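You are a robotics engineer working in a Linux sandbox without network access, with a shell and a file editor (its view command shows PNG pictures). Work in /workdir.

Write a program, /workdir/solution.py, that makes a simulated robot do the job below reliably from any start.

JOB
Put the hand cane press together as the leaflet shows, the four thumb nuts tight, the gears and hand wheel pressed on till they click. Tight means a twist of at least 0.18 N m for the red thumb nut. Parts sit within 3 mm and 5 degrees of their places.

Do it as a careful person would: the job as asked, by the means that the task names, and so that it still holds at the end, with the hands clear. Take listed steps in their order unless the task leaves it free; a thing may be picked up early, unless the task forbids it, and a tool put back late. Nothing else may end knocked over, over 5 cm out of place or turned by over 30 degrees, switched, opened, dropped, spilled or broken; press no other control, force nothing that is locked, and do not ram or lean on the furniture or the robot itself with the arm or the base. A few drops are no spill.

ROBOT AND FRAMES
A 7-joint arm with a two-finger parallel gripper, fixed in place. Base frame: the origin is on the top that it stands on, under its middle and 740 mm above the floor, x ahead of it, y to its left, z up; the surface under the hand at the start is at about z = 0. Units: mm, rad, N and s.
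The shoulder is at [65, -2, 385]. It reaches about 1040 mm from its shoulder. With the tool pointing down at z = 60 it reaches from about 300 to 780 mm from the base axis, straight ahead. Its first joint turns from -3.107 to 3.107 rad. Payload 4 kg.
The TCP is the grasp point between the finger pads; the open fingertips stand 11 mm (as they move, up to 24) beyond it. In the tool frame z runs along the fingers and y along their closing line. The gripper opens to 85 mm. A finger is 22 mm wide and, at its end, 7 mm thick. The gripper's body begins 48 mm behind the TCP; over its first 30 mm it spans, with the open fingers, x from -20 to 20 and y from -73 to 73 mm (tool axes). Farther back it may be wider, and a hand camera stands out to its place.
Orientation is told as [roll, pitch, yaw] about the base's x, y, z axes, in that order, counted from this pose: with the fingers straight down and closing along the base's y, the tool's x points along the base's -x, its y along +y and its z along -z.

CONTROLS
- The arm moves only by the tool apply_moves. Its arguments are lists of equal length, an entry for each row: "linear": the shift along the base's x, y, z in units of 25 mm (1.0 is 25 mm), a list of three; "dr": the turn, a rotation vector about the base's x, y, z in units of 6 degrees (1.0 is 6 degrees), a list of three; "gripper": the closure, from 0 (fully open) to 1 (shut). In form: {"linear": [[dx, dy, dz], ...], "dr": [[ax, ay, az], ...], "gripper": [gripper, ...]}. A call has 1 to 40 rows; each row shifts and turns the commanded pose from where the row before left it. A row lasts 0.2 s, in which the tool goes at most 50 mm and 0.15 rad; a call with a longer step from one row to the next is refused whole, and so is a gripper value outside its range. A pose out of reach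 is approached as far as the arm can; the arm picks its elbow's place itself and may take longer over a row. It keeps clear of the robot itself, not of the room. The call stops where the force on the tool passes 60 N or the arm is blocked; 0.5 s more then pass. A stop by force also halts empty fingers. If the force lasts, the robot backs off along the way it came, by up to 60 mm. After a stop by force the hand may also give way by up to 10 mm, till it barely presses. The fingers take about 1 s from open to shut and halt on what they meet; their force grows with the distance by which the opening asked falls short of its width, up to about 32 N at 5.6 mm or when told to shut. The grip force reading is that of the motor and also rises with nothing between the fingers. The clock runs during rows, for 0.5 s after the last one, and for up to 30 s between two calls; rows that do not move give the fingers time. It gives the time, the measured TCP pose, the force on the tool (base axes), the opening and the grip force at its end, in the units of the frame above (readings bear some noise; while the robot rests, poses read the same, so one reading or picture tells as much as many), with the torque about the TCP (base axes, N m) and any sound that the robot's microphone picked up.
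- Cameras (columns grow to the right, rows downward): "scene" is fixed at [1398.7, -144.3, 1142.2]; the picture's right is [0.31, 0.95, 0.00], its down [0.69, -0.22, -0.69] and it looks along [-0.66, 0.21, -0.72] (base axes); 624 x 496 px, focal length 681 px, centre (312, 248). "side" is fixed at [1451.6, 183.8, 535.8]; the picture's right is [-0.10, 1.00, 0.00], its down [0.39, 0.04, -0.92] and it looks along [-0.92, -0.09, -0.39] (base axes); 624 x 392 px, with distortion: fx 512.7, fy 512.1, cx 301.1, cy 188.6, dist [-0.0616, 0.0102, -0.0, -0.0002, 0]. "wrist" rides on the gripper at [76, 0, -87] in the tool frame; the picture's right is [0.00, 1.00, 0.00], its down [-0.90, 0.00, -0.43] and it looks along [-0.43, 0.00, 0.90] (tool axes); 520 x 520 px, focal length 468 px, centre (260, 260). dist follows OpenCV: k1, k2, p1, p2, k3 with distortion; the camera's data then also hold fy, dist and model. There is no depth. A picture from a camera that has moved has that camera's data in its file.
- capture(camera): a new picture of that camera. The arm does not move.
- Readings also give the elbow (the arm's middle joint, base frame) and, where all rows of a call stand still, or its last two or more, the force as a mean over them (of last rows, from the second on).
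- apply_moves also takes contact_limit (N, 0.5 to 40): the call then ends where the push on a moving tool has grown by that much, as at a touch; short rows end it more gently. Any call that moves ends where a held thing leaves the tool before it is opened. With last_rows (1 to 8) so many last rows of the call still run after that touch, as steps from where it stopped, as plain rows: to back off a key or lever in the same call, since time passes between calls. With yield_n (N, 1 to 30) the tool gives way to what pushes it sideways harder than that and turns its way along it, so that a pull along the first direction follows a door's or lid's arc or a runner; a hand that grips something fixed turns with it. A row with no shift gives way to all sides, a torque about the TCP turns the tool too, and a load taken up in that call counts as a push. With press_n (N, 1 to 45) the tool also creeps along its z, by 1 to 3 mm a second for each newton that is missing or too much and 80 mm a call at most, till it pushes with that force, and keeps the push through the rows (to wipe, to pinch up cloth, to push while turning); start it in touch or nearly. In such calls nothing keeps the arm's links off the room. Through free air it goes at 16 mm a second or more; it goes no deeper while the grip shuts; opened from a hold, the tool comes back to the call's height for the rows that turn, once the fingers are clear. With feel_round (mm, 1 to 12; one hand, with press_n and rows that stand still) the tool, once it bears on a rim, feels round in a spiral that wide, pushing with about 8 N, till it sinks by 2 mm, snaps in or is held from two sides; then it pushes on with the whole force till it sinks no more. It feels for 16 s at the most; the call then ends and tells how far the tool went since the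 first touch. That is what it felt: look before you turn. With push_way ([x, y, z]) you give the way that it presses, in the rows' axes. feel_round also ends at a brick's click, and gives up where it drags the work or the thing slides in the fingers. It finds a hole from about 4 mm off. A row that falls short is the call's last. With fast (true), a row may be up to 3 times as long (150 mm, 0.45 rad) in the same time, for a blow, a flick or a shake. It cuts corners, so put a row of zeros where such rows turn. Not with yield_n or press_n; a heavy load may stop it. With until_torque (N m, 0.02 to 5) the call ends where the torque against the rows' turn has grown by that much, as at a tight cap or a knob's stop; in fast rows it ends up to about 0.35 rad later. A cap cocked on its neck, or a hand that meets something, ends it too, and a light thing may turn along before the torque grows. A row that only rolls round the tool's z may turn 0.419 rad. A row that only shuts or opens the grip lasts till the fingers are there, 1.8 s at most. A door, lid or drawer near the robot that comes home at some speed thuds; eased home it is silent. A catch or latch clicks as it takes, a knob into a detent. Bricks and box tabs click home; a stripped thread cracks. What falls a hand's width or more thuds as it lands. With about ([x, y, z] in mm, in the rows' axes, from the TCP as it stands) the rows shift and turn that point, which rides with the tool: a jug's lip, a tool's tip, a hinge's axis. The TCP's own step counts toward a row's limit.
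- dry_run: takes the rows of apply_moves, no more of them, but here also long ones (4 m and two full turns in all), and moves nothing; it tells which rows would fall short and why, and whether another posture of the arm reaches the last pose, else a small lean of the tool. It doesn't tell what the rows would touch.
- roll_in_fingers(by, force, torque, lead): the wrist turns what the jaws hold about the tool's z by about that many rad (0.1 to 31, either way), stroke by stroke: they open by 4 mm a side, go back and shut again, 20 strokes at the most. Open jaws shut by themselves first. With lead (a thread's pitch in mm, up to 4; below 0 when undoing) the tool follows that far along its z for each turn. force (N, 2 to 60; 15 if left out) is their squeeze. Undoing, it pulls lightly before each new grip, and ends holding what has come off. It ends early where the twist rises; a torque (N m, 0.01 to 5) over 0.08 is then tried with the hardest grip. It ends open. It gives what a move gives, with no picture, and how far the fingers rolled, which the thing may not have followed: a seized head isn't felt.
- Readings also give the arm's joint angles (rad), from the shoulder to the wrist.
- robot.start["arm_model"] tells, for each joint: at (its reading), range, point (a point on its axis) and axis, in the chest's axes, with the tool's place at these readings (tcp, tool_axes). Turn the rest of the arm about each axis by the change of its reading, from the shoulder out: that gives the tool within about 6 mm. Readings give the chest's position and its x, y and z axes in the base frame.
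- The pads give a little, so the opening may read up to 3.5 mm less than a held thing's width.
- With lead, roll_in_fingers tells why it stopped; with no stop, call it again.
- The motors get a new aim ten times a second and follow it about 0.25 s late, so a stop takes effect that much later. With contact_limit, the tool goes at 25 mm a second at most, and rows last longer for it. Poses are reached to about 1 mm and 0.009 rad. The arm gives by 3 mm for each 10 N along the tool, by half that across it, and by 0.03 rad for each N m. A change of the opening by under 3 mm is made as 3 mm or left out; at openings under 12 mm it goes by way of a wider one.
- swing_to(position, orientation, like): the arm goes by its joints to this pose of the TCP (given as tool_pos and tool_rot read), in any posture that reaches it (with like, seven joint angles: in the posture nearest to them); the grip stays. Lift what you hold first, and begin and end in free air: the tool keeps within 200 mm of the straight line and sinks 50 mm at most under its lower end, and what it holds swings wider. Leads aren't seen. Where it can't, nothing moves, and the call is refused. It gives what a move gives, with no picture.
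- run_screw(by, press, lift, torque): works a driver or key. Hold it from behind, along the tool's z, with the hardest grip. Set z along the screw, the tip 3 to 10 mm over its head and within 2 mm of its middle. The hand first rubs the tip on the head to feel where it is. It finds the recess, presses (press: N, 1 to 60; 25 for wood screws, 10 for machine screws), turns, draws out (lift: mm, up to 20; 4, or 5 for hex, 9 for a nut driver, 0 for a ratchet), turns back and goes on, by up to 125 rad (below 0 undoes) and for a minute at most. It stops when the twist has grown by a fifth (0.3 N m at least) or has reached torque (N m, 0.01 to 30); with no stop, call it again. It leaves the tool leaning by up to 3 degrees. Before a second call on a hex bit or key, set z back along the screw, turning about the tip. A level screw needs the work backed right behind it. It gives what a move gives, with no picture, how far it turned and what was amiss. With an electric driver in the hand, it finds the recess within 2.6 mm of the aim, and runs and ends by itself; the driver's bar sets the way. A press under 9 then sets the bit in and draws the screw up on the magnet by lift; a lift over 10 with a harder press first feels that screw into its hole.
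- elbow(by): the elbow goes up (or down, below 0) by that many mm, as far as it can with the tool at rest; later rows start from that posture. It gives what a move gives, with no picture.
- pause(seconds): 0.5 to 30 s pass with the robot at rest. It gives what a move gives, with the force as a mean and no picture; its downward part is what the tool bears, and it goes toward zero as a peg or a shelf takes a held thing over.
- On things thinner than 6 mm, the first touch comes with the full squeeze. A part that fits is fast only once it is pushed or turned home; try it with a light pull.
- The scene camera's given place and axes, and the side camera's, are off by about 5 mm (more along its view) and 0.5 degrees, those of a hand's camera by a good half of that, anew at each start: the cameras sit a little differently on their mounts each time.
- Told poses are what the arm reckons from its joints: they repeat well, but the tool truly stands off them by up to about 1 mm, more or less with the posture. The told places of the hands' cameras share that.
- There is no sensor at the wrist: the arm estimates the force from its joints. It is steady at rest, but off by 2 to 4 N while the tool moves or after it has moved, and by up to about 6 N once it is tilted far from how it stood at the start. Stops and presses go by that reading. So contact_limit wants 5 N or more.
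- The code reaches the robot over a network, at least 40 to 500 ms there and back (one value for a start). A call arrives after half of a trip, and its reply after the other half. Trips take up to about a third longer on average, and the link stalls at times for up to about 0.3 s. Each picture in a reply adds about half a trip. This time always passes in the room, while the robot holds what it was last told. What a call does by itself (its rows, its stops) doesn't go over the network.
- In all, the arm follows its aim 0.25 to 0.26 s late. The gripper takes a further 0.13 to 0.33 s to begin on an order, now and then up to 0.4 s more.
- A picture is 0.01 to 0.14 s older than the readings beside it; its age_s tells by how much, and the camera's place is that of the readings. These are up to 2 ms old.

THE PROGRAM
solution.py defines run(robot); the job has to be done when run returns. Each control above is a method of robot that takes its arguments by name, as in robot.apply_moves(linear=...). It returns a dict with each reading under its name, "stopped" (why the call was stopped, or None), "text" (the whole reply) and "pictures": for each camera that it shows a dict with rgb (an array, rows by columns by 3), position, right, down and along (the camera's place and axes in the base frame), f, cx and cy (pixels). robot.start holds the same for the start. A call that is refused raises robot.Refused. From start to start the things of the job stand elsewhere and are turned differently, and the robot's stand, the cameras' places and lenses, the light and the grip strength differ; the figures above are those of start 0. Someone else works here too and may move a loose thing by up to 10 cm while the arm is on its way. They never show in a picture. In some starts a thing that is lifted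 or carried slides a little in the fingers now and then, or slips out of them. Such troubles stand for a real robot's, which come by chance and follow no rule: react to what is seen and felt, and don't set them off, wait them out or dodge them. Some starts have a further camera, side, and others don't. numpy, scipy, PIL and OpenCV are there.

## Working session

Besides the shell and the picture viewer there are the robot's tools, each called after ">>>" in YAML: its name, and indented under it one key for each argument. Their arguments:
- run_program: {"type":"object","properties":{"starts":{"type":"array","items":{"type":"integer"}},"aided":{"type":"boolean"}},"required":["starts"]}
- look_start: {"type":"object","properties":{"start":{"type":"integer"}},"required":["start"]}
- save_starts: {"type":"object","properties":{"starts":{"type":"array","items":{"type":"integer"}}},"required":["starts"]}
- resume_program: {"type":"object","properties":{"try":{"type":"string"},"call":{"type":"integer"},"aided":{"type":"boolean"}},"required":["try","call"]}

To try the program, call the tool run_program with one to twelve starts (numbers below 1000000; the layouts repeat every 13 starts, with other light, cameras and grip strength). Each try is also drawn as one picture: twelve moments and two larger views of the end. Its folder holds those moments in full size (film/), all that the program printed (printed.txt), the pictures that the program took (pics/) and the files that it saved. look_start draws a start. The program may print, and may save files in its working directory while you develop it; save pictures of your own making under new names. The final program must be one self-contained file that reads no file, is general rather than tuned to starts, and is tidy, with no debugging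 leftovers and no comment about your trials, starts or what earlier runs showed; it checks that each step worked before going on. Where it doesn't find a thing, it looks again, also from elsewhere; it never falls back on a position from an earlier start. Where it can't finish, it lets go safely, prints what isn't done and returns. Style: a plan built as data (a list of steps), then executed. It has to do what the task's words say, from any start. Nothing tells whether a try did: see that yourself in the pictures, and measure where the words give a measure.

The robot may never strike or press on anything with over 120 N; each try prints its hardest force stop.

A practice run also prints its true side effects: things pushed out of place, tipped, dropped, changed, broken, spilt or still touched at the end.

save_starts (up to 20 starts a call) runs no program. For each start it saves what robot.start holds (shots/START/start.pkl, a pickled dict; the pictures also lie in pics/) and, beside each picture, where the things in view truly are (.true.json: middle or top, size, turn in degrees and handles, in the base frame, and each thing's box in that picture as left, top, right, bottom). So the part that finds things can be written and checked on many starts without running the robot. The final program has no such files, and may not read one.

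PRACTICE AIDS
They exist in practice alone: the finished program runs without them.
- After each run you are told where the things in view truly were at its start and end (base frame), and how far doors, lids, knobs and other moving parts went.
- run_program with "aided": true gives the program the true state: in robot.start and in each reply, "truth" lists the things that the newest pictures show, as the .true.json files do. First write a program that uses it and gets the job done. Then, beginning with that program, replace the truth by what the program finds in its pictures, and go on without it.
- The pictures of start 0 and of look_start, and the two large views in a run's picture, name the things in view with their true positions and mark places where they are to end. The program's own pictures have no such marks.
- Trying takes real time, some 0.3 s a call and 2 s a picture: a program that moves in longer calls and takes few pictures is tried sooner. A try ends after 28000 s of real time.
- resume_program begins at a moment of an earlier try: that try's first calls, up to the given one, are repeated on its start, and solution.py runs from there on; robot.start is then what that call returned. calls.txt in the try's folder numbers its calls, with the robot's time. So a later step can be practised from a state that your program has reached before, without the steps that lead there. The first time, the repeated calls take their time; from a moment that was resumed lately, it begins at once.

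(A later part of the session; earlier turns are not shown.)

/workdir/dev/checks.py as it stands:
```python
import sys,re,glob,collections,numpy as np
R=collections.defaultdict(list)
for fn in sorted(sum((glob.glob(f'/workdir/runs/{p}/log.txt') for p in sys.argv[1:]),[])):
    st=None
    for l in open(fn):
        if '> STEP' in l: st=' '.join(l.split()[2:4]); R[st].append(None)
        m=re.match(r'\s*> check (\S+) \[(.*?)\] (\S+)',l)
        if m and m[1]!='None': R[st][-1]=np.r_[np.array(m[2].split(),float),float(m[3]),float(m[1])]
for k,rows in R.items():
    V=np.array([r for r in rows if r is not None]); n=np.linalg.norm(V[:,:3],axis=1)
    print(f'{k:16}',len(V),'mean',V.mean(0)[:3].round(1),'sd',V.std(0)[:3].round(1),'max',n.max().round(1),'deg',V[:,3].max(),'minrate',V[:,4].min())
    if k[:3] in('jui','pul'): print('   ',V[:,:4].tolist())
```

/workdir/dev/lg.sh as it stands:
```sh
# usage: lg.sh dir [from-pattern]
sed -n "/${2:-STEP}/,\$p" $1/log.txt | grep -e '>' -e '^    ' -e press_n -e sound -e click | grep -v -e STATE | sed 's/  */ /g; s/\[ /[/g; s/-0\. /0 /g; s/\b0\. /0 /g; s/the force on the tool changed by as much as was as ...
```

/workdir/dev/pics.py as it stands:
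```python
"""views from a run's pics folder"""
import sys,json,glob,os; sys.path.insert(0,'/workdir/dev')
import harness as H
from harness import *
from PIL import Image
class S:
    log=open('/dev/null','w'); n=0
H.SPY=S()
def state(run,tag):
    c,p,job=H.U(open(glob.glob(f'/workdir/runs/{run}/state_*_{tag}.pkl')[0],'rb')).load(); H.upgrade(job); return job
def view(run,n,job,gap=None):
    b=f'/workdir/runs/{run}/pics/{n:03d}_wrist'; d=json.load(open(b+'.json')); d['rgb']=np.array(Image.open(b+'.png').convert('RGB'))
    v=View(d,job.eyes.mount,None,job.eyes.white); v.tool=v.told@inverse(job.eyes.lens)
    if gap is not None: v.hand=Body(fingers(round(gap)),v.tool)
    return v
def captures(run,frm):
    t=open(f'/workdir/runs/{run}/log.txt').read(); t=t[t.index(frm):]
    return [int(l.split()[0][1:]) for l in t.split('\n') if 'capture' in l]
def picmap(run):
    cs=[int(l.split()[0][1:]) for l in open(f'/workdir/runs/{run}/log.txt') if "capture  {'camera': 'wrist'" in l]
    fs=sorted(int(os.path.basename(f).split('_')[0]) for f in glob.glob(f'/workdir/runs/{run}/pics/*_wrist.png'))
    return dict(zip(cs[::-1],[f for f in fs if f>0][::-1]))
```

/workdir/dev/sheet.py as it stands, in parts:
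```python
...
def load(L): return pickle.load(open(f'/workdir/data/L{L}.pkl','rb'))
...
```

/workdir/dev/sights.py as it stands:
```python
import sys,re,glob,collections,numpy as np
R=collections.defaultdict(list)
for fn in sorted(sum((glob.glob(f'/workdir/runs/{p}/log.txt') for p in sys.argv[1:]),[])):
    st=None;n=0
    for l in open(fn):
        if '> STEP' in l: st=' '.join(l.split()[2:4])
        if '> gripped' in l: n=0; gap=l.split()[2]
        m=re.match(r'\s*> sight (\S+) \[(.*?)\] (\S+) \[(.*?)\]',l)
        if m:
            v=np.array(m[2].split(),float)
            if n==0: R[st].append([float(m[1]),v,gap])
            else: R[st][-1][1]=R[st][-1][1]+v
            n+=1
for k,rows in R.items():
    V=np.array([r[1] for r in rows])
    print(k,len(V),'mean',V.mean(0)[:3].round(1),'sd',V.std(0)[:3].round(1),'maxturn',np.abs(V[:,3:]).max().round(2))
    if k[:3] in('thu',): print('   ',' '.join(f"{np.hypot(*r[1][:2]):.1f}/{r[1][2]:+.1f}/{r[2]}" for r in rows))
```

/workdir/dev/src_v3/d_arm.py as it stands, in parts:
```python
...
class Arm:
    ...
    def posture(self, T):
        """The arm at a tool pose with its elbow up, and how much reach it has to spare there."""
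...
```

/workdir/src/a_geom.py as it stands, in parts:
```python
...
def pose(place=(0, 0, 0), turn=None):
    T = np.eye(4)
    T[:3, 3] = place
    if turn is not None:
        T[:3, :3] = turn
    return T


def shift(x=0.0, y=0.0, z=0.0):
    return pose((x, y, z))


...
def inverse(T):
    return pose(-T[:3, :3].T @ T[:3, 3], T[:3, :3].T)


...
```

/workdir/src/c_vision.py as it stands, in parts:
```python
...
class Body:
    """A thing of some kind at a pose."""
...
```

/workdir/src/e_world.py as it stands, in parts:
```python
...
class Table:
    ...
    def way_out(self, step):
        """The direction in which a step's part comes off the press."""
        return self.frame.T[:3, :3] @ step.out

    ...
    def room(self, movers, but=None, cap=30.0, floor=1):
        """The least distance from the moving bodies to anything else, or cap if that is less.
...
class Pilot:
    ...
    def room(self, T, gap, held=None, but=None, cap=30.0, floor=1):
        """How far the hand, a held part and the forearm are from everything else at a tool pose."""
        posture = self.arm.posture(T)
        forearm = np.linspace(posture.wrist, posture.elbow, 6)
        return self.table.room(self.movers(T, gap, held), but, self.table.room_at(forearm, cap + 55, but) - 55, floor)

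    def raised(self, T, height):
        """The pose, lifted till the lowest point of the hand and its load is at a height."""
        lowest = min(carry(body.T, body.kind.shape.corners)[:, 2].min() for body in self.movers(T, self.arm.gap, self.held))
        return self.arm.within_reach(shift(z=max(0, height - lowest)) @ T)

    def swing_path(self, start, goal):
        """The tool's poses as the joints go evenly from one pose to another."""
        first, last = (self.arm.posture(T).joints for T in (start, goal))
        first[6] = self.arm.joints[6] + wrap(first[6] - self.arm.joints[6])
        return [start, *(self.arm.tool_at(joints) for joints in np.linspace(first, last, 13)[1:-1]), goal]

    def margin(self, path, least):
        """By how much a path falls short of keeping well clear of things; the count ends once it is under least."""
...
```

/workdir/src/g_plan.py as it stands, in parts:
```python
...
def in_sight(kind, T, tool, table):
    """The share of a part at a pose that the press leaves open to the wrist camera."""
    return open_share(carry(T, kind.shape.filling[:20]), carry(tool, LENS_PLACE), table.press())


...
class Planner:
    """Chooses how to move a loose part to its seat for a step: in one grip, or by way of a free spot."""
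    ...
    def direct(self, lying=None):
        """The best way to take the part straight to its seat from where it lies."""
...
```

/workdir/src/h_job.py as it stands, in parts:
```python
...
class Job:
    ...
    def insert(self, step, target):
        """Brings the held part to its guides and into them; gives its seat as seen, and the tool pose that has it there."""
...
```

>>> resume_program:
  try: "027_start9"
  call: 817

```text
start 9: the program ran to its end; ended at 2558 s after 70 calls; force stops 0; side effects: none; picture: runs/029_start9/film.png
truly, at the start (base frame, mm): green cane press frame middle [578.0, 24.0, 95.0], turned -41.0 degrees; steel juice pan middle [228.0, -271.0, 19.0], turned 117.0 degrees; pulp sieve middle [355.0, -109.0, 19.0], turned 46.0 degrees; bronze bearing middle [332.0, -354.0, 18.0], turned 129.0 degrees; white spacer bearing middle [522.0, -161.0, 27.0], turned 138.0 degrees; black pressure bearing middle [347.0, -219.0, 27.0], turned -35.0 degrees; green yoke middle [413.0, -160.0, 14.0], turned 135.0 degrees; bronze bearing middle [379.0, -372.0, 18.0], turned 46.0 degrees; white spacer bearing middle [417.0, -333.0, 31.0], turned 46.0 degrees; black pressure bearing middle [455.0, -293.0, 27.0], turned 46.0 degrees; green yoke middle [540.0, -263.0, 14.0], turned -129.0 degrees; grooved short roller middle [734.0, 232.0, 30.0], turned 134.0 degrees; fluted long roller middle [688.0, 292.0, 30.0], turned 136.0 degrees; red thumb nut middle [773.0, 36.0, 16.0], turned 171.0 degrees; red thumb nut middle [846.0, 56.0, 16.0], turned -115.0 degrees; red thumb nut middle [944.0, 134.0, 11.0], turned -70.0 degrees
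truly, at the end (base frame, mm): green cane press frame middle [578.0, 24.0, 95.0], turned -41.0 degrees; steel juice pan middle [577.0, 23.0, 28.0], turned -42.0 degrees; pulp sieve middle [577.0, 23.0, 44.0], turned 138.0 degrees; bronze bearing middle [626.0, -18.0, 75.0], turned -42.0 degrees; white spacer bearing middle [530.0, 67.0, 108.0], turned -42.0 degrees; black pressure bearing middle [530.0, 67.0, 150.0], turned 138.0 degrees; green yoke middle [530.0, 66.0, 174.0], turned -41.0 degrees; bronze bearing middle [530.0, 67.0, 75.0], turned -41.0 degrees; white spacer bearing middle [626.0, -19.0, 108.0], turned 138.0 degrees; black pressure bearing middle [626.0, -19.0, 150.0], turned -42.0 degrees; green yoke middle [626.0, -19.0, 174.0], turned 139.0 degrees; grooved short roller middle [584.0, 19.0, 84.0], turned -138.0 degrees; fluted long roller middle [592.0, 11.0, 130.0], turned -146.0 degrees; red thumb nut middle [644.0, 2.0, 187.0], turned -158.0 degrees; red thumb nut middle [548.0, 87.0, 187.0], turned 91.0 degrees; red thumb nut middle [512.0, 46.0, 187.0], turned -147.0 degrees
resumed 027_start9/state_077_18.pkl
The press is put together.
cpu 15
```

```bash
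cd /workdir; bash dev/lg.sh runs/029_start9 "STEP hand wheel" 200; ls runs/029_start9 | head -30
```

```text
 > STEP hand wheel
 > search [('hand wheel', 1.09, [891.0, 212.1, 65.6, 0.0, 0.2, 45.1])] 1.5s
 > choice 4.23 inf
 > pick 33 2.0 [0.55 -0.12 -0.83]
 > hover 1.0 [0.5 0.42 -0.29 0 0 0 ]
 > gripped 15.6 15 [-0.54 0.5 -0.08 0 0 0 ]
 > sight 0.9 [0.48 0.74 0.41 0 0 0 ] 0.0 [-0.837 0.851 0.035 0 0 0.005]
 > sight 0.89 [0.3 0.62 0.43 0 0 0 ] 0.0 [-1.078 0.529 0.077 0 0 0.008]
 > entry [0.37 0.01 -0.07 0 0 0 ]
 > entered None 12.3 lead 20
 > depth 0.91 [12.34 -0.18 1.14 0 0 0 ]
 > shoved 12 -3.5 False
 > shoved 21 -6.1 False
 > pulled -6.7 5.40217267586576
 > depth 0.84 [-1.85 -0.68 2.53 0.04 -0.05 -0.01]
 > register 0.94 [0.09 -0.239 0.249 -0.001 0 -0.001]
 > check 0.99 [-1.1 -1. -0.5] 0.4 False
 > shoved 12 -1.6 True
 > register 0.91 [-0.082 -0.003 0.304 -0.001 0 0 ]
 > check 0.99 [-2.3 -1.2 -0.2] 0.5 True
 > pick 33 0.0 [0 0 -1.]
 > hover 0.93 [0.1 0.67 0.61 0 0 0 ]
 > gripped 15.6 15 [-0.49 0.09 0.1 0 0 0 ]
 > centred [2.4 -2.2 0 ] [-1. 0.9 -0.5]
 > register 0.94 [0.157 0.067 0.163 -0.001 0.001 0 ]
 > check 0.96 [-0.1 -1.3 0.1] 0.4 True
calls.txt
film
film.png
log.txt
o008_hand_wheel.jpg
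o020_sight.jpg
o023_sight.jpg
o026_depth.jpg
o030_depth.jpg
o039_check.jpg
o050_check.jpg
o067_check.jpg
pics
printed.txt
solution.py
state_001_18.pkl
state_070_end.pkl
```

>>> run_program:
  starts: [32,33,34,35,36,38]

```text
start 32: the program ran to its end; ended at 2878 s after 948 calls; force stops 0; side effects: none; picture: runs/030_start32/film.png
truly, at the start (base frame, mm): green cane press frame middle [417.0, 373.0, 95.0], turned -176.0 degrees; steel juice pan middle [314.0, -57.0, 20.0], turned 12.0 degrees; pulp sieve middle [320.0, 127.0, 19.0], turned 90.0 degrees; bronze bearing middle [445.0, -45.0, 18.0], turned 90.0 degrees; white spacer bearing middle [583.0, 129.0, 27.0], turned -61.0 degrees; black pressure bearing middle [424.0, 155.0, 27.0], turned -86.0 degrees; green yoke middle [480.0, 118.0, 14.0], turned 90.0 degrees; bronze bearing middle [580.0, 5.0, 15.0], turned 69.0 degrees; white spacer bearing middle [520.0, 10.0, 31.0], turned 90.0 degrees; black pressure bearing middle [520.0, 65.0, 27.0], turned 90.0 degrees; green yoke middle [512.0, 204.0, 11.0], turned 52.0 degrees; grooved short roller middle [355.0, 633.0, 30.0], turned 179.0 degrees; fluted long roller middle [280.0, 644.0, 30.0], turned -178.0 degrees; red thumb nut middle [541.0, 572.0, 16.0], turned -28.0 degrees; red thumb nut middle [462.0, 692.0, 16.0], turned -97.0 degrees; red thumb nut middle [486.0, 643.0, 16.0], turned -42.0 degrees
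truly, at the end (base frame, mm): green cane press frame middle [417.0, 373.0, 95.0], turned -176.0 degrees; steel juice pan middle [418.0, 374.0, 28.0], turned -176.0 degrees; pulp sieve middle [417.0, 372.0, 44.0], turned -177.0 degrees; bronze bearing middle [481.0, 377.0, 75.0], turned -176.0 degrees; white spacer bearing middle [353.0, 369.0, 108.0], turned 4.0 degrees; black pressure bearing middle [481.0, 377.0, 150.0], turned 4.0 degrees; green yoke middle [481.0, 377.0, 174.0], turned -176.0 degrees; bronze bearing middle [353.0, 369.0, 75.0], turned 4.0 degrees; white spacer bearing middle [481.0, 377.0, 108.0], turned -176.0 degrees; black pressure bearing middle [353.0, 369.0, 150.0], turned -176.0 degrees; green yoke middle [354.0, 369.0, 174.0], turned -177.0 degrees; grooved short roller middle [408.0, 372.0, 84.0], turned 87.0 degrees; fluted long roller middle [399.0, 372.0, 130.0], turned 73.0 degrees; red thumb nut middle [479.0, 404.0, 187.0], turned 123.0 degrees; red thumb nut middle [352.0, 395.0, 187.0], turned 153.0 degrees; red thumb nut middle [355.0, 342.0, 187.0], turned -149.0 degrees
The press is put together.
cpu 176

start 33: the program ran to its end; ended at 2597 s after 898 calls; force stops 0; side effects: none; picture: runs/030_start33/film.png
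truly, at the start (base frame, mm): green cane press frame middle [490.0, -9.0, 95.0], turned 89.0 degrees; steel juice pan middle [215.0, -236.0, 20.0], turned 43.0 degrees; pulp sieve middle [316.0, -143.0, 19.0], turned 43.0 degrees; bronze bearing middle [527.0, -298.0, 15.0], turned 14.0 degrees; white spacer bearing middle [272.0, -351.0, 31.0], turned -25.0 degrees; black pressure bearing middle [339.0, -272.0, 27.0], turned -74.0 degrees; green yoke middle [418.0, -267.0, 14.0], turned 43.0 degrees; bronze bearing middle [311.0, -388.0, 18.0], turned -32.0 degrees; white spacer bearing middle [365.0, -370.0, 31.0], turned 43.0 degrees; black pressure bearing middle [417.0, -360.0, 27.0], turned -127.0 degrees; green yoke middle [448.0, -203.0, 14.0], turned -132.0 degrees; grooved short roller middle [699.0, 197.0, 30.0], turned 134.0 degrees; fluted long roller middle [653.0, 257.0, 30.0], turned 136.0 degrees; red thumb nut middle [868.0, 89.0, 16.0], turned 113.0 degrees; red thumb nut middle [779.0, 140.0, 16.0], turned -16.0 degrees; red thumb nut middle [759.0, -58.0, 8.0], turned 116.0 degrees
truly, at the end (base frame, mm): green cane press frame middle [490.0, -9.0, 95.0], turned 89.0 degrees; steel juice pan middle [490.0, -9.0, 28.0], turned 89.0 degrees; pulp sieve middle [491.0, -9.0, 44.0], turned 89.0 degrees; bronze bearing middle [492.0, 55.0, 75.0], turned -91.0 degrees; white spacer bearing middle [491.0, 55.0, 108.0], turned 89.0 degrees; black pressure bearing middle [488.0, -73.0, 150.0], turned -91.0 degrees; green yoke middle [489.0, -73.0, 174.0], turned 89.0 degrees; bronze bearing middle [489.0, -73.0, 75.0], turned 89.0 degrees; white spacer bearing middle [488.0, -73.0, 108.0], turned 89.0 degrees; black pressure bearing middle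 [491.0, 55.0, 150.0], turned -91.0 degrees; green yoke middle [492.0, 55.0, 174.0], turned -91.0 degrees; grooved short roller middle [490.0, -2.0, 84.0], turned -7.0 degrees; fluted long roller middle [490.0, 9.0, 130.0], turned -7.0 degrees; red thumb nut middle [519.0, 54.0, 187.0], turned 173.0 degrees; red thumb nut middle [462.0, -72.0, 187.0], turned 141.0 degrees; red thumb nut middle [515.0, -74.0, 187.0], turned -127.0 degrees
yoke on the drive side: the part is no longer where it was
The press is put together.
cpu 204

start 34: the program ran to its end; ended at 4339 s after 1258 calls; force stops 0; side effects: none; picture: runs/030_start34/film.png
truly, at the start (base frame, mm): green cane press frame middle [421.0, 399.0, 95.0], turned 15.0 degrees; steel juice pan middle [298.0, 4.0, 20.0], turned -136.0 degrees; pulp sieve middle [276.0, 194.0, 19.0], turned 14.0 degrees; bronze bearing middle [412.0, -3.0, 18.0], turned 161.0 degrees; white spacer bearing middle [468.0, -47.0, 23.0], turned 177.0 degrees; black pressure bearing middle [373.0, 130.0, 27.0], turned 142.0 degrees; green yoke middle [422.0, 181.0, 14.0], turned 90.0 degrees; bronze bearing middle [463.0, 18.0, 18.0], turned 90.0 degrees; white spacer bearing middle [462.0, 73.0, 31.0], turned 90.0 degrees; black pressure bearing middle [475.0, 120.0, 27.0], turned -154.0 degrees; green yoke middle [422.0, 235.0, 14.0], turned 90.0 degrees; grooved short roller middle [304.0, 673.0, 30.0], turned -175.0 degrees; fluted long roller middle [228.0, 675.0, 30.0], turned -173.0 degrees; red thumb nut middle [452.0, 589.0, 16.0], turned 96.0 degrees; red thumb nut middle [498.0, 579.0, 16.0], turned -11.0 degrees; red thumb nut middle [399.0, 561.0, 16.0], turned 134.0 degrees
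truly, at the end (base frame, mm): green cane press frame middle [421.0, 399.0, 95.0], turned 15.0 degrees; steel juice pan middle [423.0, 399.0, 28.0], turned -165.0 degrees; pulp sieve middle [422.0, 399.0, 44.0], turned 15.0 degrees; bronze bearing middle [359.0, 383.0, 75.0], turned -165.0 degrees; white spacer bearing middle [359.0, 382.0, 108.0], turned 15.0 degrees; black pressure bearing middle [359.0, 383.0, 150.0], turned 15.0 degrees; green yoke middle [360.0, 383.0, 174.0], turned 15.0 degrees; bronze bearing middle [483.0, 416.0, 75.0], turned 15.0 degrees; white spacer bearing middle [483.0, 416.0, 108.0], turned 15.0 degrees; black pressure bearing middle [483.0, 416.0, 150.0], turned -165.0 degrees; green yoke middle [483.0, 417.0, 174.0], turned 15.0 degrees; grooved short roller middle [427.0, 401.0, 84.0], turned -128.0 degrees; fluted long roller middle [439.0, 404.0, 130.0], turned -77.0 degrees; red thumb nut middle [367.0, 357.0, 187.0], turned 5.0 degrees; red thumb nut middle [352.0, 409.0, 187.0], turned -109.0 degrees; red thumb nut middle [476.0, 442.0, 187.0], turned 133.0 degrees
pulp sieve: the part left the fingers
white spacer bearing on the far side: the part is not to be seen
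white spacer bearing on the far side: the part is not to be seen
black pressure bearing on the far side: the part left the fingers
black pressure bearing on the far side: the part left the fingers
brass gear: stopped in row 7: the held thing left the tool; the commanded pose is now the measured one
brass gear: the part left the fingers
brass gear: the part is not in its seat
brass gear: the part is no longer where it was
brass gear: the part is no longer where it was
brass gear: the part is no longer where it was
FAILED gave up on the brass gear
not done: brass gear, black gear, hand wheel
cpu 958

start 35: the program ran to its end; ended at 2650 s after 895 calls; force stops 0; side effects: none; picture: runs/030_start35/film.png
truly, at the start (base frame, mm): green cane press frame middle [578.0, 24.0, 95.0], turned -41.0 degrees; steel juice pan middle [228.0, -270.0, 19.0], turned 117.0 degrees; pulp sieve middle [355.0, -109.0, 19.0], turned 46.0 degrees; bronze bearing middle [332.0, -354.0, 18.0], turned 129.0 degrees; white spacer bearing middle [522.0, -161.0, 27.0], turned 138.0 degrees; black pressure bearing middle [348.0, -219.0, 27.0], turned -35.0 degrees; green yoke middle [413.0, -160.0, 14.0], turned 135.0 degrees; bronze bearing middle [379.0, -372.0, 18.0], turned 46.0 degrees; white spacer bearing middle [417.0, -333.0, 31.0], turned 46.0 degrees; black pressure bearing middle [455.0, -293.0, 27.0], turned 46.0 degrees; green yoke middle [541.0, -263.0, 14.0], turned -129.0 degrees; grooved short roller middle [734.0, 232.0, 30.0], turned 134.0 degrees; fluted long roller middle [688.0, 293.0, 30.0], turned 136.0 degrees; red thumb nut middle [773.0, 36.0, 16.0], turned 171.0 degrees; red thumb nut middle [846.0, 56.0, 16.0], turned -115.0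 degrees; red thumb nut middle [944.0, 134.0, 11.0], turned -70.0 degrees
truly, at the end (base frame, mm): green cane press frame middle [578.0, 24.0, 95.0], turned -41.0 degrees; steel juice pan middle [578.0, 23.0, 28.0], turned 139.0 degrees; pulp sieve middle [578.0, 24.0, 44.0], turned 139.0 degrees; bronze bearing middle [530.0, 67.0, 75.0], turned -42.0 degrees; white spacer bearing middle [530.0, 67.0, 108.0], turned -42.0 degrees; black pressure bearing middle [530.0, 67.0, 150.0], turned -42.0 degrees; green yoke middle [530.0, 66.0, 174.0], turned -41.0 degrees; bronze bearing middle [626.0, -18.0, 75.0], turned -42.0 degrees; white spacer bearing middle [626.0, -19.0, 108.0], turned 138.0 degrees; black pressure bearing middle [626.0, -18.0, 150.0], turned -42.0 degrees; green yoke middle [627.0, -18.0, 174.0], turned 138.0 degrees; grooved short roller middle [584.0, 19.0, 84.0], turned -138.0 degrees; fluted long roller middle [592.0, 12.0, 130.0], turned 104.0 degrees; red thumb nut middle [644.0, 2.0, 187.0], turned -164.0 degrees; red thumb nut middle [548.0, 87.0, 187.0], turned 90.0 degrees; red thumb nut middle [608.0, -38.0, 187.0], turned 168.0 degrees
The press is put together.
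cpu 185

start 36: the program ran to its end; ended at 3556 s after 1108 calls; force stops 0; side effects: none; picture: runs/030_start36/film.png
truly, at the start (base frame, mm): green cane press frame middle [410.0, -361.0, 95.0], turned -169.0 degrees; steel juice pan middle [-1.0, -276.0, 20.0], turned -79.0 degrees; pulp sieve middle [177.0, -270.0, 19.0], turned 0.0 degrees; bronze bearing middle [5.0, -395.0, 18.0], turned 0.0 degrees; white spacer bearing middle [60.0, -395.0, 31.0], turned 0.0 degrees; black pressure bearing middle [164.0, -355.0, 27.0], turned -178.0 degrees; green yoke middle [168.0, -430.0, 14.0], turned 0.0 degrees; bronze bearing middle [5.0, -470.0, 18.0], turned 0.0 degrees; white spacer bearing middle [60.0, -470.0, 31.0], turned 0.0 degrees; black pressure bearing middle [115.0, -470.0, 27.0], turned 0.0 degrees; green yoke middle [18.0, -528.0, 11.0], turned 110.0 degrees; grooved short roller middle [683.0, -305.0, 30.0], turned 89.0 degrees; fluted long roller middle [693.0, -230.0, 30.0], turned 91.0 degrees; red thumb nut middle [566.0, -341.0, 16.0], turned 89.0 degrees; red thumb nut middle [542.0, -511.0, 8.0], turned -97.0 degrees; red thumb nut middle [593.0, -526.0, 9.0], turned -16.0 degrees
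truly, at the end (base frame, mm): green cane press frame middle [410.0, -361.0, 95.0], turned -169.0 degrees; steel juice pan middle [410.0, -363.0, 28.0], turned 11.0 degrees; pulp sieve middle [410.0, -362.0, 44.0], turned 11.0 degrees; bronze bearing middle [473.0, -349.0, 75.0], turned -169.0 degrees; white spacer bearing middle [473.0, -349.0, 108.0], turned 11.0 degrees; black pressure bearing middle [473.0, -349.0, 150.0], turned 11.0 degrees; green yoke middle [472.0, -349.0, 174.0], turned -168.0 degrees; bronze bearing middle [347.0, -374.0, 75.0], turned 11.0 degrees; white spacer bearing middle [347.0, -374.0, 108.0], turned 11.0 degrees; black pressure bearing middle [347.0, -374.0, 150.0], turned 11.0 degrees; green yoke middle [348.0, -374.0, 174.0], turned -168.0 degrees; grooved short roller middle [401.0, -363.0, 84.0], turned 96.0 degrees; fluted long roller middle [392.0, -365.0, 130.0], turned 90.0 degrees; red thumb nut middle [352.0, -400.0, 187.0], turned 153.0 degrees; red thumb nut middle [467.0, -322.0, 187.0], turned 163.0 degrees; red thumb nut middle [478.0, -375.0, 187.0], turned -67.0 degrees
hand wheel: the arm fell short
hand wheel: the arm fell short
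hand wheel: the arm fell short
hand wheel: the arm fell short
hand wheel: the arm fell short
hand wheel: the arm fell short
FAILED gave up on the hand wheel
not done: hand wheel
cpu 204

start 38: the program ran to its end; ended at 2912 s after 968 calls; force stops 0; side effects: none; picture: runs/030_start38/film.png
truly, at the start (base frame, mm): green cane press frame middle [510.0, 82.0, 95.0], turned -123.0 degrees; steel juice pan middle [168.0, -152.0, 20.0], turned -42.0 degrees; pulp sieve middle [332.0, -6.0, 19.0], turned 51.0 degrees; bronze bearing middle [254.0, -265.0, 18.0], turned -7.0 degrees; white spacer bearing middle [426.0, -256.0, 28.0], turned -165.0 degrees; black pressure bearing middle [308.0, -159.0, 27.0], turned -49.0 degrees; green yoke middle [387.0, -150.0, 14.0], turned 45.0 degrees; bronze bearing middle [301.0, -293.0, 18.0], turned 45.0 degrees; white spacer bearing middle [359.0, -281.0, 31.0], turned 116.0 degrees; black pressure bearing middle [378.0, -216.0, 27.0], turned 45.0 degrees; green yoke middle [497.0, -137.0, 11.0], turned 74.0 degrees; grooved short roller middle [663.0, 303.0, 30.0], turned 134.0 degrees; fluted long roller middle [618.0, 363.0, 30.0], turned 137.0 degrees; red thumb nut middle [707.0, 58.0, 8.0], turned 77.0 degrees; red thumb nut middle [738.0, 253.0, 16.0], turned -100.0 degrees; red thumb nut middle [822.0, 153.0, 11.0], turned 154.0 degrees
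truly, at the end (base frame, mm): green cane press frame middle [510.0, 82.0, 95.0], turned -123.0 degrees; steel juice pan middle [511.0, 82.0, 28.0], turned 57.0 degrees; pulp sieve middle [511.0, 81.0, 44.0], turned 57.0 degrees; bronze bearing middle [546.0, 136.0, 75.0], turned -123.0 degrees; white spacer bearing middle [475.0, 28.0, 108.0], turned -123.0 degrees; black pressure bearing middle [546.0, 136.0, 150.0], turned 57.0 degrees; green yoke middle [544.0, 136.0, 174.0], turned 57.0 degrees; bronze bearing middle [476.0, 29.0, 75.0], turned -123.0 degrees; white spacer bearing middle [546.0, 136.0, 108.0], turned 57.0 degrees; black pressure bearing middle [475.0, 29.0, 150.0], turned -123.0 degrees; green yoke middle [475.0, 29.0, 174.0], turned 57.0 degrees; grooved short roller middle [506.0, 75.0, 84.0], turned 140.0 degrees; fluted long roller middle [499.0, 66.0, 130.0], turned 102.0 degrees; red thumb nut middle [498.0, 14.0, 187.0], turned 158.0 degrees; red thumb nut middle [453.0, 43.0, 187.0], turned -55.0 degrees; red thumb nut middle [568.0, 121.0, 187.0], turned 0.0 degrees
bronze bearing on the drive side: the part is no longer where it was
The press is put together.
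cpu 252
```

```bash
cd /workdir; bash dev/lg.sh runs/030_start36 "STEP hand wheel" 200 | head -20; sed -n '/STEP hand wheel/,$p' runs/030_start36/log.txt | head -40 | cut -c1-260
```

```text
 > STEP hand wheel
 > search [('hand wheel', 1.09, [780.4, -429.0, 65.2, 0.1, 0.1, 0.1])] 1.5s
 > choice 3.25 inf
 > pick 33 2.0 [0.31 -0.47 -0.83]
 > hover 1.01 [0.88 0 0.05 0 0 0 ]
 > gripped 15.5 15 [0.1 0.32 0.23 0 0 0 ]
 > TROUBLE the arm fell short [279. -418. 415.]
 > carried 0.99 [0.29 0.27 0.48 0 0 0 ]
 > down None [0 -0.1 -0.3 0 0 0 ]
 > frame 1.0 [0.22 -0.1 0.03 0 0 0 ]
 > search [('board', 1.14, [110.1, -355.3, -1.5, 0.0, -0.0, -179.9]), ('board', 1.1, [691.1, -355.0, -1.8, 0.0, -0.1, -179.9])] 3.0s
 > search [('hand wheel', 1.14, [780.4, -428.8, 65.2, 0.0, 0.1, 0.0])] 4.4s
 > search ('NONE', []) 0.0s
 > search ('NONE', []) 0.0s
 > search ('NONE', []) 0.0s
 > search ('NONE', []) 0.0s
 > search ('NONE', []) 0.0s
 > search ('NONE', []) 0.0s
 > search ('NONE', []) 0.0s
 > search [('hand wheel', 1.1, [780.0, -428.9, 65.2, 0.0, 0.1, 0.0])] 1.5s
  > STEP hand wheel
#760 t2574.6 apply_moves 1  p[314.6, -315.5, 248.1] f[1.5, 0.2, -1.9] gap84.8/0.0 J-0.042,2.187  {'mean force': [1.5, 0.15, -1.87]}
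#761 t2579.2 swing_to   p[754.1, -340.0, 211.8] f[-0.5, 0.4, -1.4] gap84.8/0.0 J-0.002,1.895  
#762 t2580.7 apply_moves 3  p[754.0, -340.1, 184.5] f[1.2, -0.4, -1.0] gap84.8/0.0 J0.005,1.874  
#763 t2580.7 capture  {'camera': 'wrist'} 
#764 t2594.4 swing_to   p[690.8, -415.7, 180.7] f[-0.2, -0.3, -2.1] gap84.8/0.0 J0.0,-2.224  
#765 t2595.8 apply_moves 2  p[690.6, -416.0, 180.7] f[-0.2, -0.3, -2.0] gap84.8/0.0 J0.0,-2.224  {'mean force': [-0.25, -0.25, -2.03]}
#766 t2595.8 capture  {'camera': 'wrist'} 
  > search [('hand wheel', 1.09, [780.4, -429.0, 65.2, 0.1, 0.1, 0.1])] 1.5s
  > choice 3.25 inf
  > pick 33 2.0 [ 0.31 -0.47 -0.83]
#767 t2600.1 apply_moves 1  p[690.7, -416.0, 180.8] f[-0.3, -0.2, -2.1] gap33.2/0.1 J0.0,-2.224  {'mean force': [-0.24, -0.2, -2.07]}
#768 t2608.2 swing_to   p[787.6, -402.1, 184.1] f[-0.2, 0.2, -0.5] gap33.2/0.1 J0.0,0.188  
#769 t2609.7 apply_moves 3  p[787.8, -402.0, 161.2] f[-0.4, 0.9, 0.4] gap33.2/0.0 J0.014,0.166  
#770 t2609.7 capture  {'camera': 'wrist'} 
  > hover 1.01 [ 0.88 -0.    0.05  0.   -0.   -0.  ]
#771 t2611.8 apply_moves 2  p[794.2, -412.0, 145.2] f[0.2, -0.4, -0.6] gap33.2/0.0 J0.0,0.192  
#772 t2613.8 apply_moves 5 {'contact_limit': 9} p[800.6, -421.4, 127.8] f[-0.1, 0.6, -0.2] gap33.2/0.2 J-0.007,0.215  
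#773 t2615.5 apply_moves 1  p[800.8, -421.5, 128.8] f[-0.5, 0.1, -0.3] gap15.5/30.6 J-0.005,0.213  {'mean force': [-0.39, 0.33, -0.36]}
  > gripped 15.5 15 [0.1  0.32 0.23 0.   0.   0.  ]
#774 t2617.6 apply_moves 6  p[800.6, -420.8, 173.0] f[1.1, 0.5, -2.9] gap15.5/30.8 J-0.021,0.251  
#775 t2620.6 apply_moves 9  p[763.6, -405.3, 425.3] f[1.7, 0.4, -2.9] gap15.5/30.7 J-0.068,0.468  
#776 t2624.9 swing_to   p[480.7, -470.9, 382.9] f[2.0, 1.6, -2.6] gap15.5/31.3 J0.054,-0.628  
#777 t2628.0 swing_to   p[352.3, -448.6, 393.4] f[0.9, 1.2, -2.7] gap15.5/30.7 J0.047,-1.185  
#778 t2630.6 swing_to   p[314.3, -434.4, 402.2] f[0.8, 0.1, -4.0] gap15.5/31.0 J0.04,-1.379  
#779 t2632.7 apply_moves 4  p[283.2, -420.7, 413.6] f[0.1, -0.2, -2.1] gap15.5/30.9 J0.244,-1.466  {'out of reach, approached as far as the arm can': 'row 3 (row 3: joint 6 at its end (1 is at the shoulder); short by 5.0 mm and 0.035 rad)'}
#780 t2634.2 apply_moves 4  p[279.4, -418.4, 414.8] f[-0.4, 0.7, -3.1] gap15.5/30.6 J0.251,-1.485  {'out of reach, approached as far as the arm can': 'row 1 (row 1: joint 6 at its end (1 is at the shoulder); short by 4.0 mm and 0.035 rad)'}
  > TROUBLE the arm fell short [ 279. -418.  415.]
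#781 t2640.9 swing_to   p[800.7, -421.0, 271.5] f[-0.3, -0.7, -3.0] gap15.5/30.9 J-0.014,0.361  
#782 t2643.0 apply_moves 6  p[800.6, -421.7, 156.2] f[0.8, 0.0, -1.8] gap15.5/30.5 J0.035,0.257  
#783 t2643.0 capture  {'camera': 'wrist'} 
  > carried 0.99 [ 0.29  0.27  0.48 -0.   -0.    0.  ]
#784 t2644.8 apply_moves 1  p[800.7, -421.7, 146.4] f[0.0, 0.5, -1.8] gap15.5/30.3 J0.04,0.248  
#785 t2646.8 apply_moves 5 {'contact_limit': 6} p[800.5, -421.6, 128.4] f[0.8, 0.0, 0.0] gap15.5/30.6 J0.047,0.234  
  > down None [-0.  -0.1 -0.3 -0.   0.  -0. ]
#786 t2648.3 apply_moves 1  p[800.4, -421.6, 127.4] f[0.5, 0.6, 0.1] gap26.8/0.1 J0.042,0.246  {'mean force': [0.54, 0.38, 0.34]}
#787 t2650.2 apply_moves 5  p[788.3, -402.4, 160.8] f[2.5, -0.5, -0.7] gap26.8/0.1 J0.058,0.209  
#788 t2652.2 apply_moves 5  p[787.8, -402.8, 253.5] f[0.4, -0.2, -2.2] gap26.8/0.1 J0.021,0.298  
#789 t2654.2 apply_moves 1  p[787.7, -402.8, 252.5] f[0.3, -0.2, -2.2] gap85.2/0.0 J0.023,0.297  {'mean force': [0.34, -0.16, -2.21]}
#790 t2657.6 swing_to   p[524.5, -361.5, 407.8] f[0.8, -0.6, -1.4] gap85.2/0.1 J0.003,0.665  
```

```bash
cd /workdir; bash dev/lg.sh runs/030_start34 "STEP brass gear" 190 | grep -v -e "search ('NONE', \[\])" -e "'board'" -e "hand wheel'" | head -120
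```

```text
 > STEP brass gear
 > search [('brass gear', 1.04, [392.4, 599.7, 30.9, -0.3, 0.1, 96.0])] 1.2s
 > choice 6.1 inf
 > pick 64 1.1 [0 0 -1.]
 > hover 1.07 [-0.03 0.08 0.14 0.01 0 0 ]
 > gripped 44.8 45.5 [-0.1 0.67 -0.42 0 0 0 ]
 > TROUBLE stopped in row 7: the held thing left the tool; the commanded pose is now the measured one [391. 610. 272.]
 > TROUBLE the part left the fingers [391. 610. 76.]
 > frame 1.0 [-0.11 -0.16 0.01 0 0 0 ]
 > search [('brass gear', 1.01, [386.2, 541.9, 10.5, 158.2, -78.1, -84.3])] 5.0s
 > search [('black gear', 1.0, [386.6, 654.3, 30.8, -8.9, 0.6, 96.2])] 3.8s
 > search [('brass gear', 1.17, [386.0, 542.2, 11.2, 121.7, -77.5, -83.9])] 1.1s
 > choice inf 12.53
 > pick 64 0.2 [0.33 -0.27 -0.9 ]
 > hover 0.79 [-0.52 0.38 0.08 0 0 -0.01]
 > gripped 45.4 45.5 [0.25 -0.25 -0.31 0 0 0 ]
 > carried 1.24 [0.25 -1.01 -0.12 -0.07 0.01 0 ]
 > down None [0.1 0 0.5 0 0 0 ]
 > search [('brass gear', 1.09, [455.6, 217.9, 31.5, -1.5, -0.0, 90.2])] 0.7s
 > choice 4.07 inf
 > pick 64 0.5 [0.03 -0.17 -0.98]
 > hover 1.15 [0.24 -0.09 0 0 0 0 ]
 > gripped 45.4 45.5 [-0.26 0.04 -0.26 0 0 0 ]
 > sight 1.13 [-0.55 -0.2 0.14 -0.01 0 0 ] 0.0 [0.483 -0.147 -0.105 0.001 -0.002 -0.001]
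 > sight 0.0 [0 0 0 0 0 0.] 0.0 [0.095 -0.37 0.325 0 0 0 ]
 > entry [-0.44 0.43 -0.22 0 0 0 ]
 > entered None 4.4 lead 12
 > depth 0.0 [4.34 0.07 0.19 0 0 0 ]
 > shoved 12 -2.4 False
 > shoved 21 -3.7 False
 > pulled -3.6 2.386169353869019
 > depth 0.0 [-2.38 -0.34 2.13 0.02 -0.05 0.05]
 > register 0.99 [-0.223 0.057 -0.286 0.001 0 -0.002]
 > check 1.02 [-1.7 -0.8 0.1] 5.9 False
 > shoved 12 -1.1 False
 > shoved 21 -1.6 False
 > shoved 30 -3.6 False
 > TROUBLE the part is not in its seat [548. 432. 106.]
 > frame 1.0 [0.69 0.17 -0.22 0 0 0 ]
 > search [('black gear', 1.01, [386.5, 654.2, 31.1, -8.7, 0.2, 95.6])] 2.4s
 > search ('NONE', ['brass gear']) 0.0s
 > choice inf 11.37
 > pick 64 0.8 [-0.05 -0.21 -0.98]
 > hover 0.0 [0 0 0 0 0 0.]
 > TROUBLE the part is no longer where it was [513. 435. 140.]
 > frame 1.01 [0.07 -0.11 -0.18 0 0 0 ]
 > search [('black gear', 1.0, [386.5, 654.2, 31.0, -8.7, 0.2, 95.6])] 5.7s
 > search ('NONE', ['brass gear']) 0.0s
 > choice inf 12.82
 > pick 64 0.5 [-0.12 -0.19 -0.97]
 > hover 0.0 [0 0 0 0 0 0.]
 > TROUBLE the part is no longer where it was [514. 433. 141.]
 > frame 1.0 [0.03 -0.05 -0.15 0 0 0 ]
 > search [('black gear', 1.01, [386.6, 654.2, 31.0, -8.7, 0.2, 95.6])] 5.5s
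 > search ('NONE', ['brass gear']) 0.0s
 > choice inf 13.25
 > pick 64 0.8 [-0.02 -0.26 -0.96]
 > hover 0.0 [0 0 0 0 0 0.]
 > TROUBLE the part is no longer where it was [512. 438. 139.]
```

```bash
cd /workdir; bash dev/lg.sh runs/030_start34 "STEP white spacer bearing on the far" 170 | grep -v -e "search ('NONE', \[\])" -e "'board'" -e "hand wheel'" -e roller -e gear -e "thumb nut'" -e "'yoke'" | sed '/STEP yoke/,$d' | head -90; grep -h "TROUBLE\|felt\|centred" runs/030_*/log.txt | cut -c1-120
```

```text
 > STEP white spacer bearing on the far side
 > search ('NONE', ['white spacer bearing']) 1.1s
 > search [('white spacer bearing', 0.59, [172.1, 203.3, 20.2, 85.3, -11.0, 3.2])] 7.7s
 > TROUBLE the part is not to be seen [189. 241. 310.]
 > frame 1.03 [0.2 0 -0.09 0 0 0 ]
 > search ('NONE', ['white spacer bearing']) 36.9s
 > TROUBLE the part is not to be seen [114. 632. 267.]
 > frame 1.03 [0.16 -0.08 -0.07 0 0 0 ]
 > search [('white spacer bearing', 0.7, [468.7, -44.8, -0.7, 1.1, -0.7, -2.5])] 36.9s
 > search [('white spacer bearing', 0.77, [468.3, -46.5, 0.0, -0.1, -0.1, -2.6])] 0.6s
 > search ('NONE', ['black pressure bearing']) 2.6s
 > choice 1.16 inf
 > pick 40 0.0 [0 0 -1.]
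 > hover 0.86 [-0.28 0.32 -0.04 0 0 0 ]
 > gripped 22.1 21.8 [0.16 0.04 -0.11 -0.01 0 0 ]
 > sight 0.9 [-0.52 -0.93 -0.17 0 0 0 ] 0.99 [-0.151 0.233 0.159 -0.001 0.001 0 ]
 > sight 0.88 [-0.26 -0.18 0.47 0 0 0 ] 0.98 [-0.191 0.105 0.132 -0.001 0.001 0.001]
 > entry [-0.36 -0.31 -0.06 0 0 0 ]
 > entered None 75.9 lead 84
 > laid -2.0 None [-0.48 -0.13 -0.26 0 0 0 ] [0.7 -2.5 8.2]
 > register 0.95 [-0.322 0.191 0.054 -0.001 0 0 ]
 > check 0.88 [0.1 0 0.4] 0.3 True
 > choice 0.0 inf
 > pick 62 0.0 [0 0 -1.]
 > hover 0.96 [0.16 0.31 0.17 0 0 0 ]
 > gripped 43.5 43.6 [0.15 0.08 -0.12 0 0 0 ]
 > sight 0.96 [-0.18 0.3 0.78 0 0 0 ] 0.92 [0.548 -0.167 0.461 0 0 0.001]
 > sight 0.96 [-0.15 0.42 0.41 0 0 0 ] 0.9 [0.271 0.426 0.427 -0.001 0.001 0.001]
 > entry [0.16 0.13 -0.28 0 0 0 ]
 > entered None 13.7 lead 22
 > laid -2.0 None [0.09 -0.21 -0.98 0 -0.01 0 ] [2.2 -1.4 1.6]
 > register 0.99 [-0.102 0.059 0.148 -0.001 0 0 ]
 > check 0.85 [0.7 0.4 0 ] 0.3 True
 > STEP black pressure bearing on the drive side
 > search [('black pressure bearing', 1.03, [475.5, 120.6, 8.3, -0.0, -0.1, 26.2])] 0.8s
 > choice 0.61 inf
 > pick 40 0.0 [0 0 -1.]
 > hover 1.06 [-0.13 0.21 0.02 -0.01 0 -0.01]
 > gripped 22.1 21.8 [-0.09 0.01 0.53 0 0 0 ]
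 > sight 1.06 [0.39 0.11 0.19 0 0 0 ] 1.04 [0.096 -0.205 0.088 -0.002 -0.001 -0.002]
 > sight 1.07 [-0.09 -0.09 0.3 0 0 0 ] 1.02 [0.121 0.353 0.181 0 -0.001 0.002]
 > entry [-0.1 0.35 0.02 0 0 0 ]
 > entered None 29.7 lead 38
 > laid -2.0 None [0.02 0.27 -0.98 0 0 0 ] [0.5 -0.9 6.6]
 > register 0.95 [0.255 -0.008 0.116 0 -0.001 0.001]
 > check 0.95 [0.3 0.4 0.5] 0.4 True
 > STEP black pressure bearing on the far side
 > search [('black pressure bearing', 1.1, [373.3, 131.3, 8.5, 0.0, 0.1, 142.4])] 0.7s
 > choice 0.91 inf
 > pick 40 0.4 [-0.1 -0.14 -0.98]
 > hover 1.13 [0.04 -0.05 -0.06 0 0 0 ]
 > gripped 22.1 21.8 [0.04 -0.16 -0.2 0 0 0 ]
 > TROUBLE the part left the fingers [376. 134. 280.]
 > frame 0.99 [-0.16 -0.08 -0.01 0 0 0 ]
 > search [('black pressure bearing', 1.11, [373.7, 129.9, 8.1, 0.1, 0.1, 142.1])] 0.7s
 > choice 0.91 inf
 > pick 40 0.4 [-0.11 -0.14 -0.98]
 > hover 1.13 [0.16 0.03 0.17 0 0 0 ]
 > gripped 22.1 21.8 [-0.01 0.26 -0.4 0 0 0 ]
 > TROUBLE the part left the fingers [375. 133. 104.]
 > frame 1.0 [-0.06 -0.06 0 0 0 0 ]
 > search [('black pressure bearing', 1.04, [368.3, 149.3, 19.0, 96.3, -89.9, 51.0])] 0.7s
 > choice inf 4.43
 > pick 56 1.5 [-0.6 0.38 -0.71]
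 > hover 1.11 [-0.17 -0.18 0.79 0 0 0 ]
 > gripped 38.1 37.7 [-0.51 -0.01 -0.6 0 0 0 ]
 > carried 1.12 [1.18 0.04 -0.65 -0.01 0.01 0 ]
 > down None [0.3 0.6 -0.3 0 0 0 ]
 > search [('black pressure bearing', 1.14, [231.2, 466.7, 0.2, 0.1, -0.0, 14.8])] 0.7s
 > choice 0.14 inf
 > pick 40 0.0 [0 0 -1.]
 > hover 1.15 [-0.17 0.11 0.29 0 0 0 ]
 > gripped 22.1 21.8 [0.06 -0.18 -0.19 0 0 0 ]
 > sight 1.07 [-0.05 -0.44 -0.12 -0.01 0 0 ] 0.99 [-0.23 0.414 0.407 0.001 0.001 0 ]
 > sight 1.07 [0.24 0.5 -0.01 0 0 0 ] 0.94 [-0.223 0.3 0.422 -0.002 0.001 0.001]
 > entry [0.05 0.59 -0.18 0 0 0 ]
 > entered None 29.9 lead 38
 > laid -2.0 None [0.2 0.42 -0.28 0 0 0 ] [1.7 -1.3 6.9]
 > register 1.03 [0.067 -0.029 0.041 0 0.001 0 ]
 > check 0.97 [0.5 0.2 0.8] 0.2 True
  > centred [-1.9 -0.9 -0. ] [-0.2  0.5  2. ]
  > centred [-3.  -0.2  0. ] [3.2 0.9 1.3]
  > TROUBLE the part is no longer where it was [ 417. -268.   74.]
  > centred [0.1 3.3 0. ] [-1.3 -3.4  1.4]
  > TROUBLE the part left the fingers [263. 244.  87.]
  > TROUBLE the part is not to be seen [189. 241. 310.]
  > TROUBLE the part is not to be seen [114. 632. 267.]
  > TROUBLE the part left the fingers [376. 134. 280.]
  > TROUBLE the part left the fingers [375. 133. 104.]
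  > TROUBLE stopped in row 7: the held thing left the tool; the commanded pose is now the measured one [391. 610. 272.]
  > TROUBLE the part left the fingers [391. 610.  76.]
  > TROUBLE the part is not in its seat [548. 432. 106.]
  > TROUBLE the part is no longer where it was [513. 435. 140.]
  > TROUBLE the part is no longer where it was [514. 433. 141.]
  > TROUBLE the part is no longer where it was [512. 438. 139.]
  > centred [-2.1 -0.1 -0. ] [-0.5 -1.  -3. ]
  > centred [ 2.3 -2.   0. ] [-2.7  1.2 -1.7]
  > TROUBLE the arm fell short [ 279. -418.  415.]
  > TROUBLE the arm fell short [ 281. -420.  414.]
  > TROUBLE the arm fell short [ 282. -420.  417.]
  > TROUBLE the arm fell short [ 279. -419.  416.]
  > TROUBLE the arm fell short [ 281. -418.  416.]
  > TROUBLE the arm fell short [ 287. -422.  414.]
  > TROUBLE the part is no longer where it was [ 302. -293.   82.]
  > centred [-1.7 -2.7  0. ] [0.6 1.  0.4]
```

```bash
cd /workdir/dev; python3 checks.py '030_*'; python3 sights.py '030_*'; cat > /tmp/x.py <<'E'
import sys; sys.path.insert(0,'/workdir/dev')
from pics import *
job=state('030_start36','18'); t=job.table; pl=job.pilot; arm=job.arm; st=PLAN[18]
part=[p for p in t.loose if p.kind is WHEEL][0]
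c=Planner(pl,part,st).direct(); t.loose.remove(part); pl.held=Body(WHEEL,inverse(c.grip.T)); arm.gap=15.5
start=shift(z=45)@part.T@c.grip.T; arm.joints=arm.posture(start).joints
for h in (0,40,80):
    T=shift(z=h)@pose(t.way_out(st)*st.clear)@c.target; print(h,in_sight(WHEEL,T,T@c.grip.T,t),arm.posture(T@c.grip.T).joints.round(2),pl.room(T@c.grip.T,15.5,pl.held))
goal=pose(t.way_out(st)*st.clear)@c.target@c.grip.T
for h in (150,190,230,305,360):
    path=pl.swing_path(pl.raised(start,h),pl.raised(goal,h)); print(h,pl.margin([start,*path,goal],-99),[round(arm.posture(P).joints[5],2) for P in path[::3]],[round(pl.room(P,15.5,pl.held)) for P in path])
print([j['range'] for j in [dict(range=r) for r in arm.robot.start['arm_model']['range']]] if hasattr(arm.robot,'start') else pickle.load(open('/workdir/data/L0.pkl','rb'))['start']['arm_model']['range'])
E
python3 /tmp/x.py
```

```text
juice pan        6 mean [0.1 0.  0.7] sd [0.6 1.  0.1] max 1.8 deg 0.5 minrate 0.88
    [[-0.6, -1.4, 0.9, 0.3], [0.4, 0.4, 0.7, 0.2], [1.2, -0.7, 0.6, 0.2], [0.2, -0.5, 0.6, 0.0], [0.3, 1.5, 0.7, 0.5], [-0.7, 0.8, 0.6, 0.4]]
pulp sieve       6 mean [ 0.2 -0.1  0.5] sd [0.6 0.8 0.3] max 1.9 deg 0.5 minrate 0.97
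    [[0.8, 1.1, 0.1, 0.2], [0.0, -1.5, 1.1, 0.5], [-0.3, -0.1, 0.5, 0.3], [-0.4, -0.3, 0.3, 0.2], [-0.0, -0.5, 0.5, 0.5], [1.1, 0.4, 0.8, 0.4]]
bronze bearing   12 mean [-0.1  0.1 -0. ] sd [0.2 0.2 0. ] max 0.5 deg 0.7 minrate 1.03
grooved roller   6 mean [0.3 0.2 0.4] sd [0.7 0.5 0.1] max 1.7 deg 1.3 minrate 0.87
white spacer     12 mean [-0.   0.   0.3] sd [0.3 0.4 0.1] max 1.0 deg 0.5 minrate 0.88
fluted roller    6 mean [ 0.   0.3 -0.1] sd [0.4 0.5 0.1] max 1.0 deg 1.3 minrate 0.85
black pressure   12 mean [0.1 0.1 0.6] sd [0.3 0.3 0.1] max 1.0 deg 0.6 minrate 0.92
yoke on          12 mean [ 0.1 -0.2  0.6] sd [0.4 0.4 0.1] max 1.3 deg 2.5 minrate 0.85
thumb nut        24 mean [-0.   0.   0.4] sd [0.2 0.2 0.2] max 1.0 deg 2.5 minrate 1.09
brass gear       6 mean [ 0.  -0.3  0.1] sd [1.  0.6 0.2] max 1.9 deg 5.9 minrate 1.0
black gear       5 mean [-0.2  0.   0.1] sd [0.6 0.4 0.2] max 1.1 deg 0.7 minrate 0.97
hand wheel       4 mean [ 0.1 -0.5  0.7] sd [0.5 0.5 0.3] max 1.6 deg 2.0 minrate 0.98
juice pan 6 mean [ 0.  -0.1  0.9] sd [0.3 0.8 0.5] maxturn 0.04
pulp sieve 6 mean [-0.  -0.3  0.1] sd [0.3 0.4 0.3] maxturn 0.02
bronze bearing 12 mean [-0.1  0.2 -0.2] sd [0.5 0.3 0.8] maxturn 0.02
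grooved roller 6 mean [-0.4  0.2  0.7] sd [0.5 0.5 0.2] maxturn 0.01
white spacer 12 mean [-0.1  0.1 -0.1] sd [0.4 0.5 0.4] maxturn 0.01
fluted roller 6 mean [-0.4  0.1  1.3] sd [0.3 0.6 0.1] maxturn 0.01
black pressure 12 mean [ 0.1  0.3 -0.1] sd [0.4 0.4 0.3] maxturn 0.01
yoke on 12 mean [0.1 0.3 0.1] sd [0.5 0.4 0.3] maxturn 0.02
thumb nut 24 mean [-0.2 -0.   1.2] sd [1.  0.4 0.5] maxturn 0.06
    1.1/+1.8/25.0 0.9/+1.3/25.4 1.4/+1.6/25.4 0.3/+1.0/25.0 0.6/+1.0/24.8 0.8/+1.4/24.8 1.0/+0.8/25.6 1.0/+1.2/24.8 0.9/+2.0/25.0 1.9/+0.5/25.3 0.9/+0.9/25.3 1.5/+1.3/25.0 0.7/+0.2/25.3 1.8/+1.6/25.3 0.7/+1.1/25.3 2.0/+2.2/25.6 1.0/+1.5/25.5 0.4/+0.1/25.2 0.8/+1.2/25.5 0.6/+1.0/25.5 1.3/+1.3/24.8 1.4/+0.9/25.5 0.4/+1.1/25.5 0.5/+1.4/25.2
brass gear 6 mean [-0.2  0.1 -0.1] sd [0.3 0.4 0.2] maxturn 0.02
black gear 5 mean [-0.2  0.3 -0.3] sd [0.3 0.8 0.4] maxturn 0.02
hand wheel 4 mean [0.3 0.3 0.1] sd [0.7 0.3 0.4] maxturn 0.01
0 1.0 [-1.04  0.98  0.    1.17  0.14  1.58 -1.86] 25.389233678536183
40 1.0 [-1.04  0.92  0.    1.15  0.14  1.66 -1.85] 29.902516667538823
80 1.0 [-1.04  0.88  0.    1.1   0.14  1.75 -1.83] 30.0
150 -inf [np.float64(1.01), np.float64(1.19), np.float64(1.37), np.float64(1.56), np.float64(1.74)] [30, 30, 30, 30, 30, 30, 30, 30, 6, -7, -2, 6, 30]
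190 -inf [np.float64(1.12), np.float64(1.3), np.float64(1.48), np.float64(1.66), np.float64(1.84)] [30, 30, 30, 30, 30, 30, 30, 30, 16, -4, -4, 26, 30]
230 -11.426 [np.float64(1.19), np.float64(1.37), np.float64(1.56), np.float64(1.75), np.float64(1.94)] [30, 30, 30, 30, 30, 30, 30, 30, 30, 15, 17, 30, 30]
305 0.0 [np.float64(1.28), np.float64(1.5), np.float64(1.72), np.float64(1.93), np.float64(2.15)] [30, 30, 30, 30, 30, 30, 30, 30, 30, 30, 30, 30, 30]
360 0.0 [np.float64(1.38), np.float64(1.62), np.float64(1.86), np.float64(2.1), np.float64(2.34)] [30, 30, 30, 30, 30, 30, 30, 30, 30, 30, 30, 30, 30]
[[-3.05433, 3.05433], [-2.19911, 2.19911], [-3.05433, 3.05433], [0.03491, 2.53073], [-3.05433, 3.05433], [-2.04204, 2.04204], [-3.05433, 3.05433]]
```

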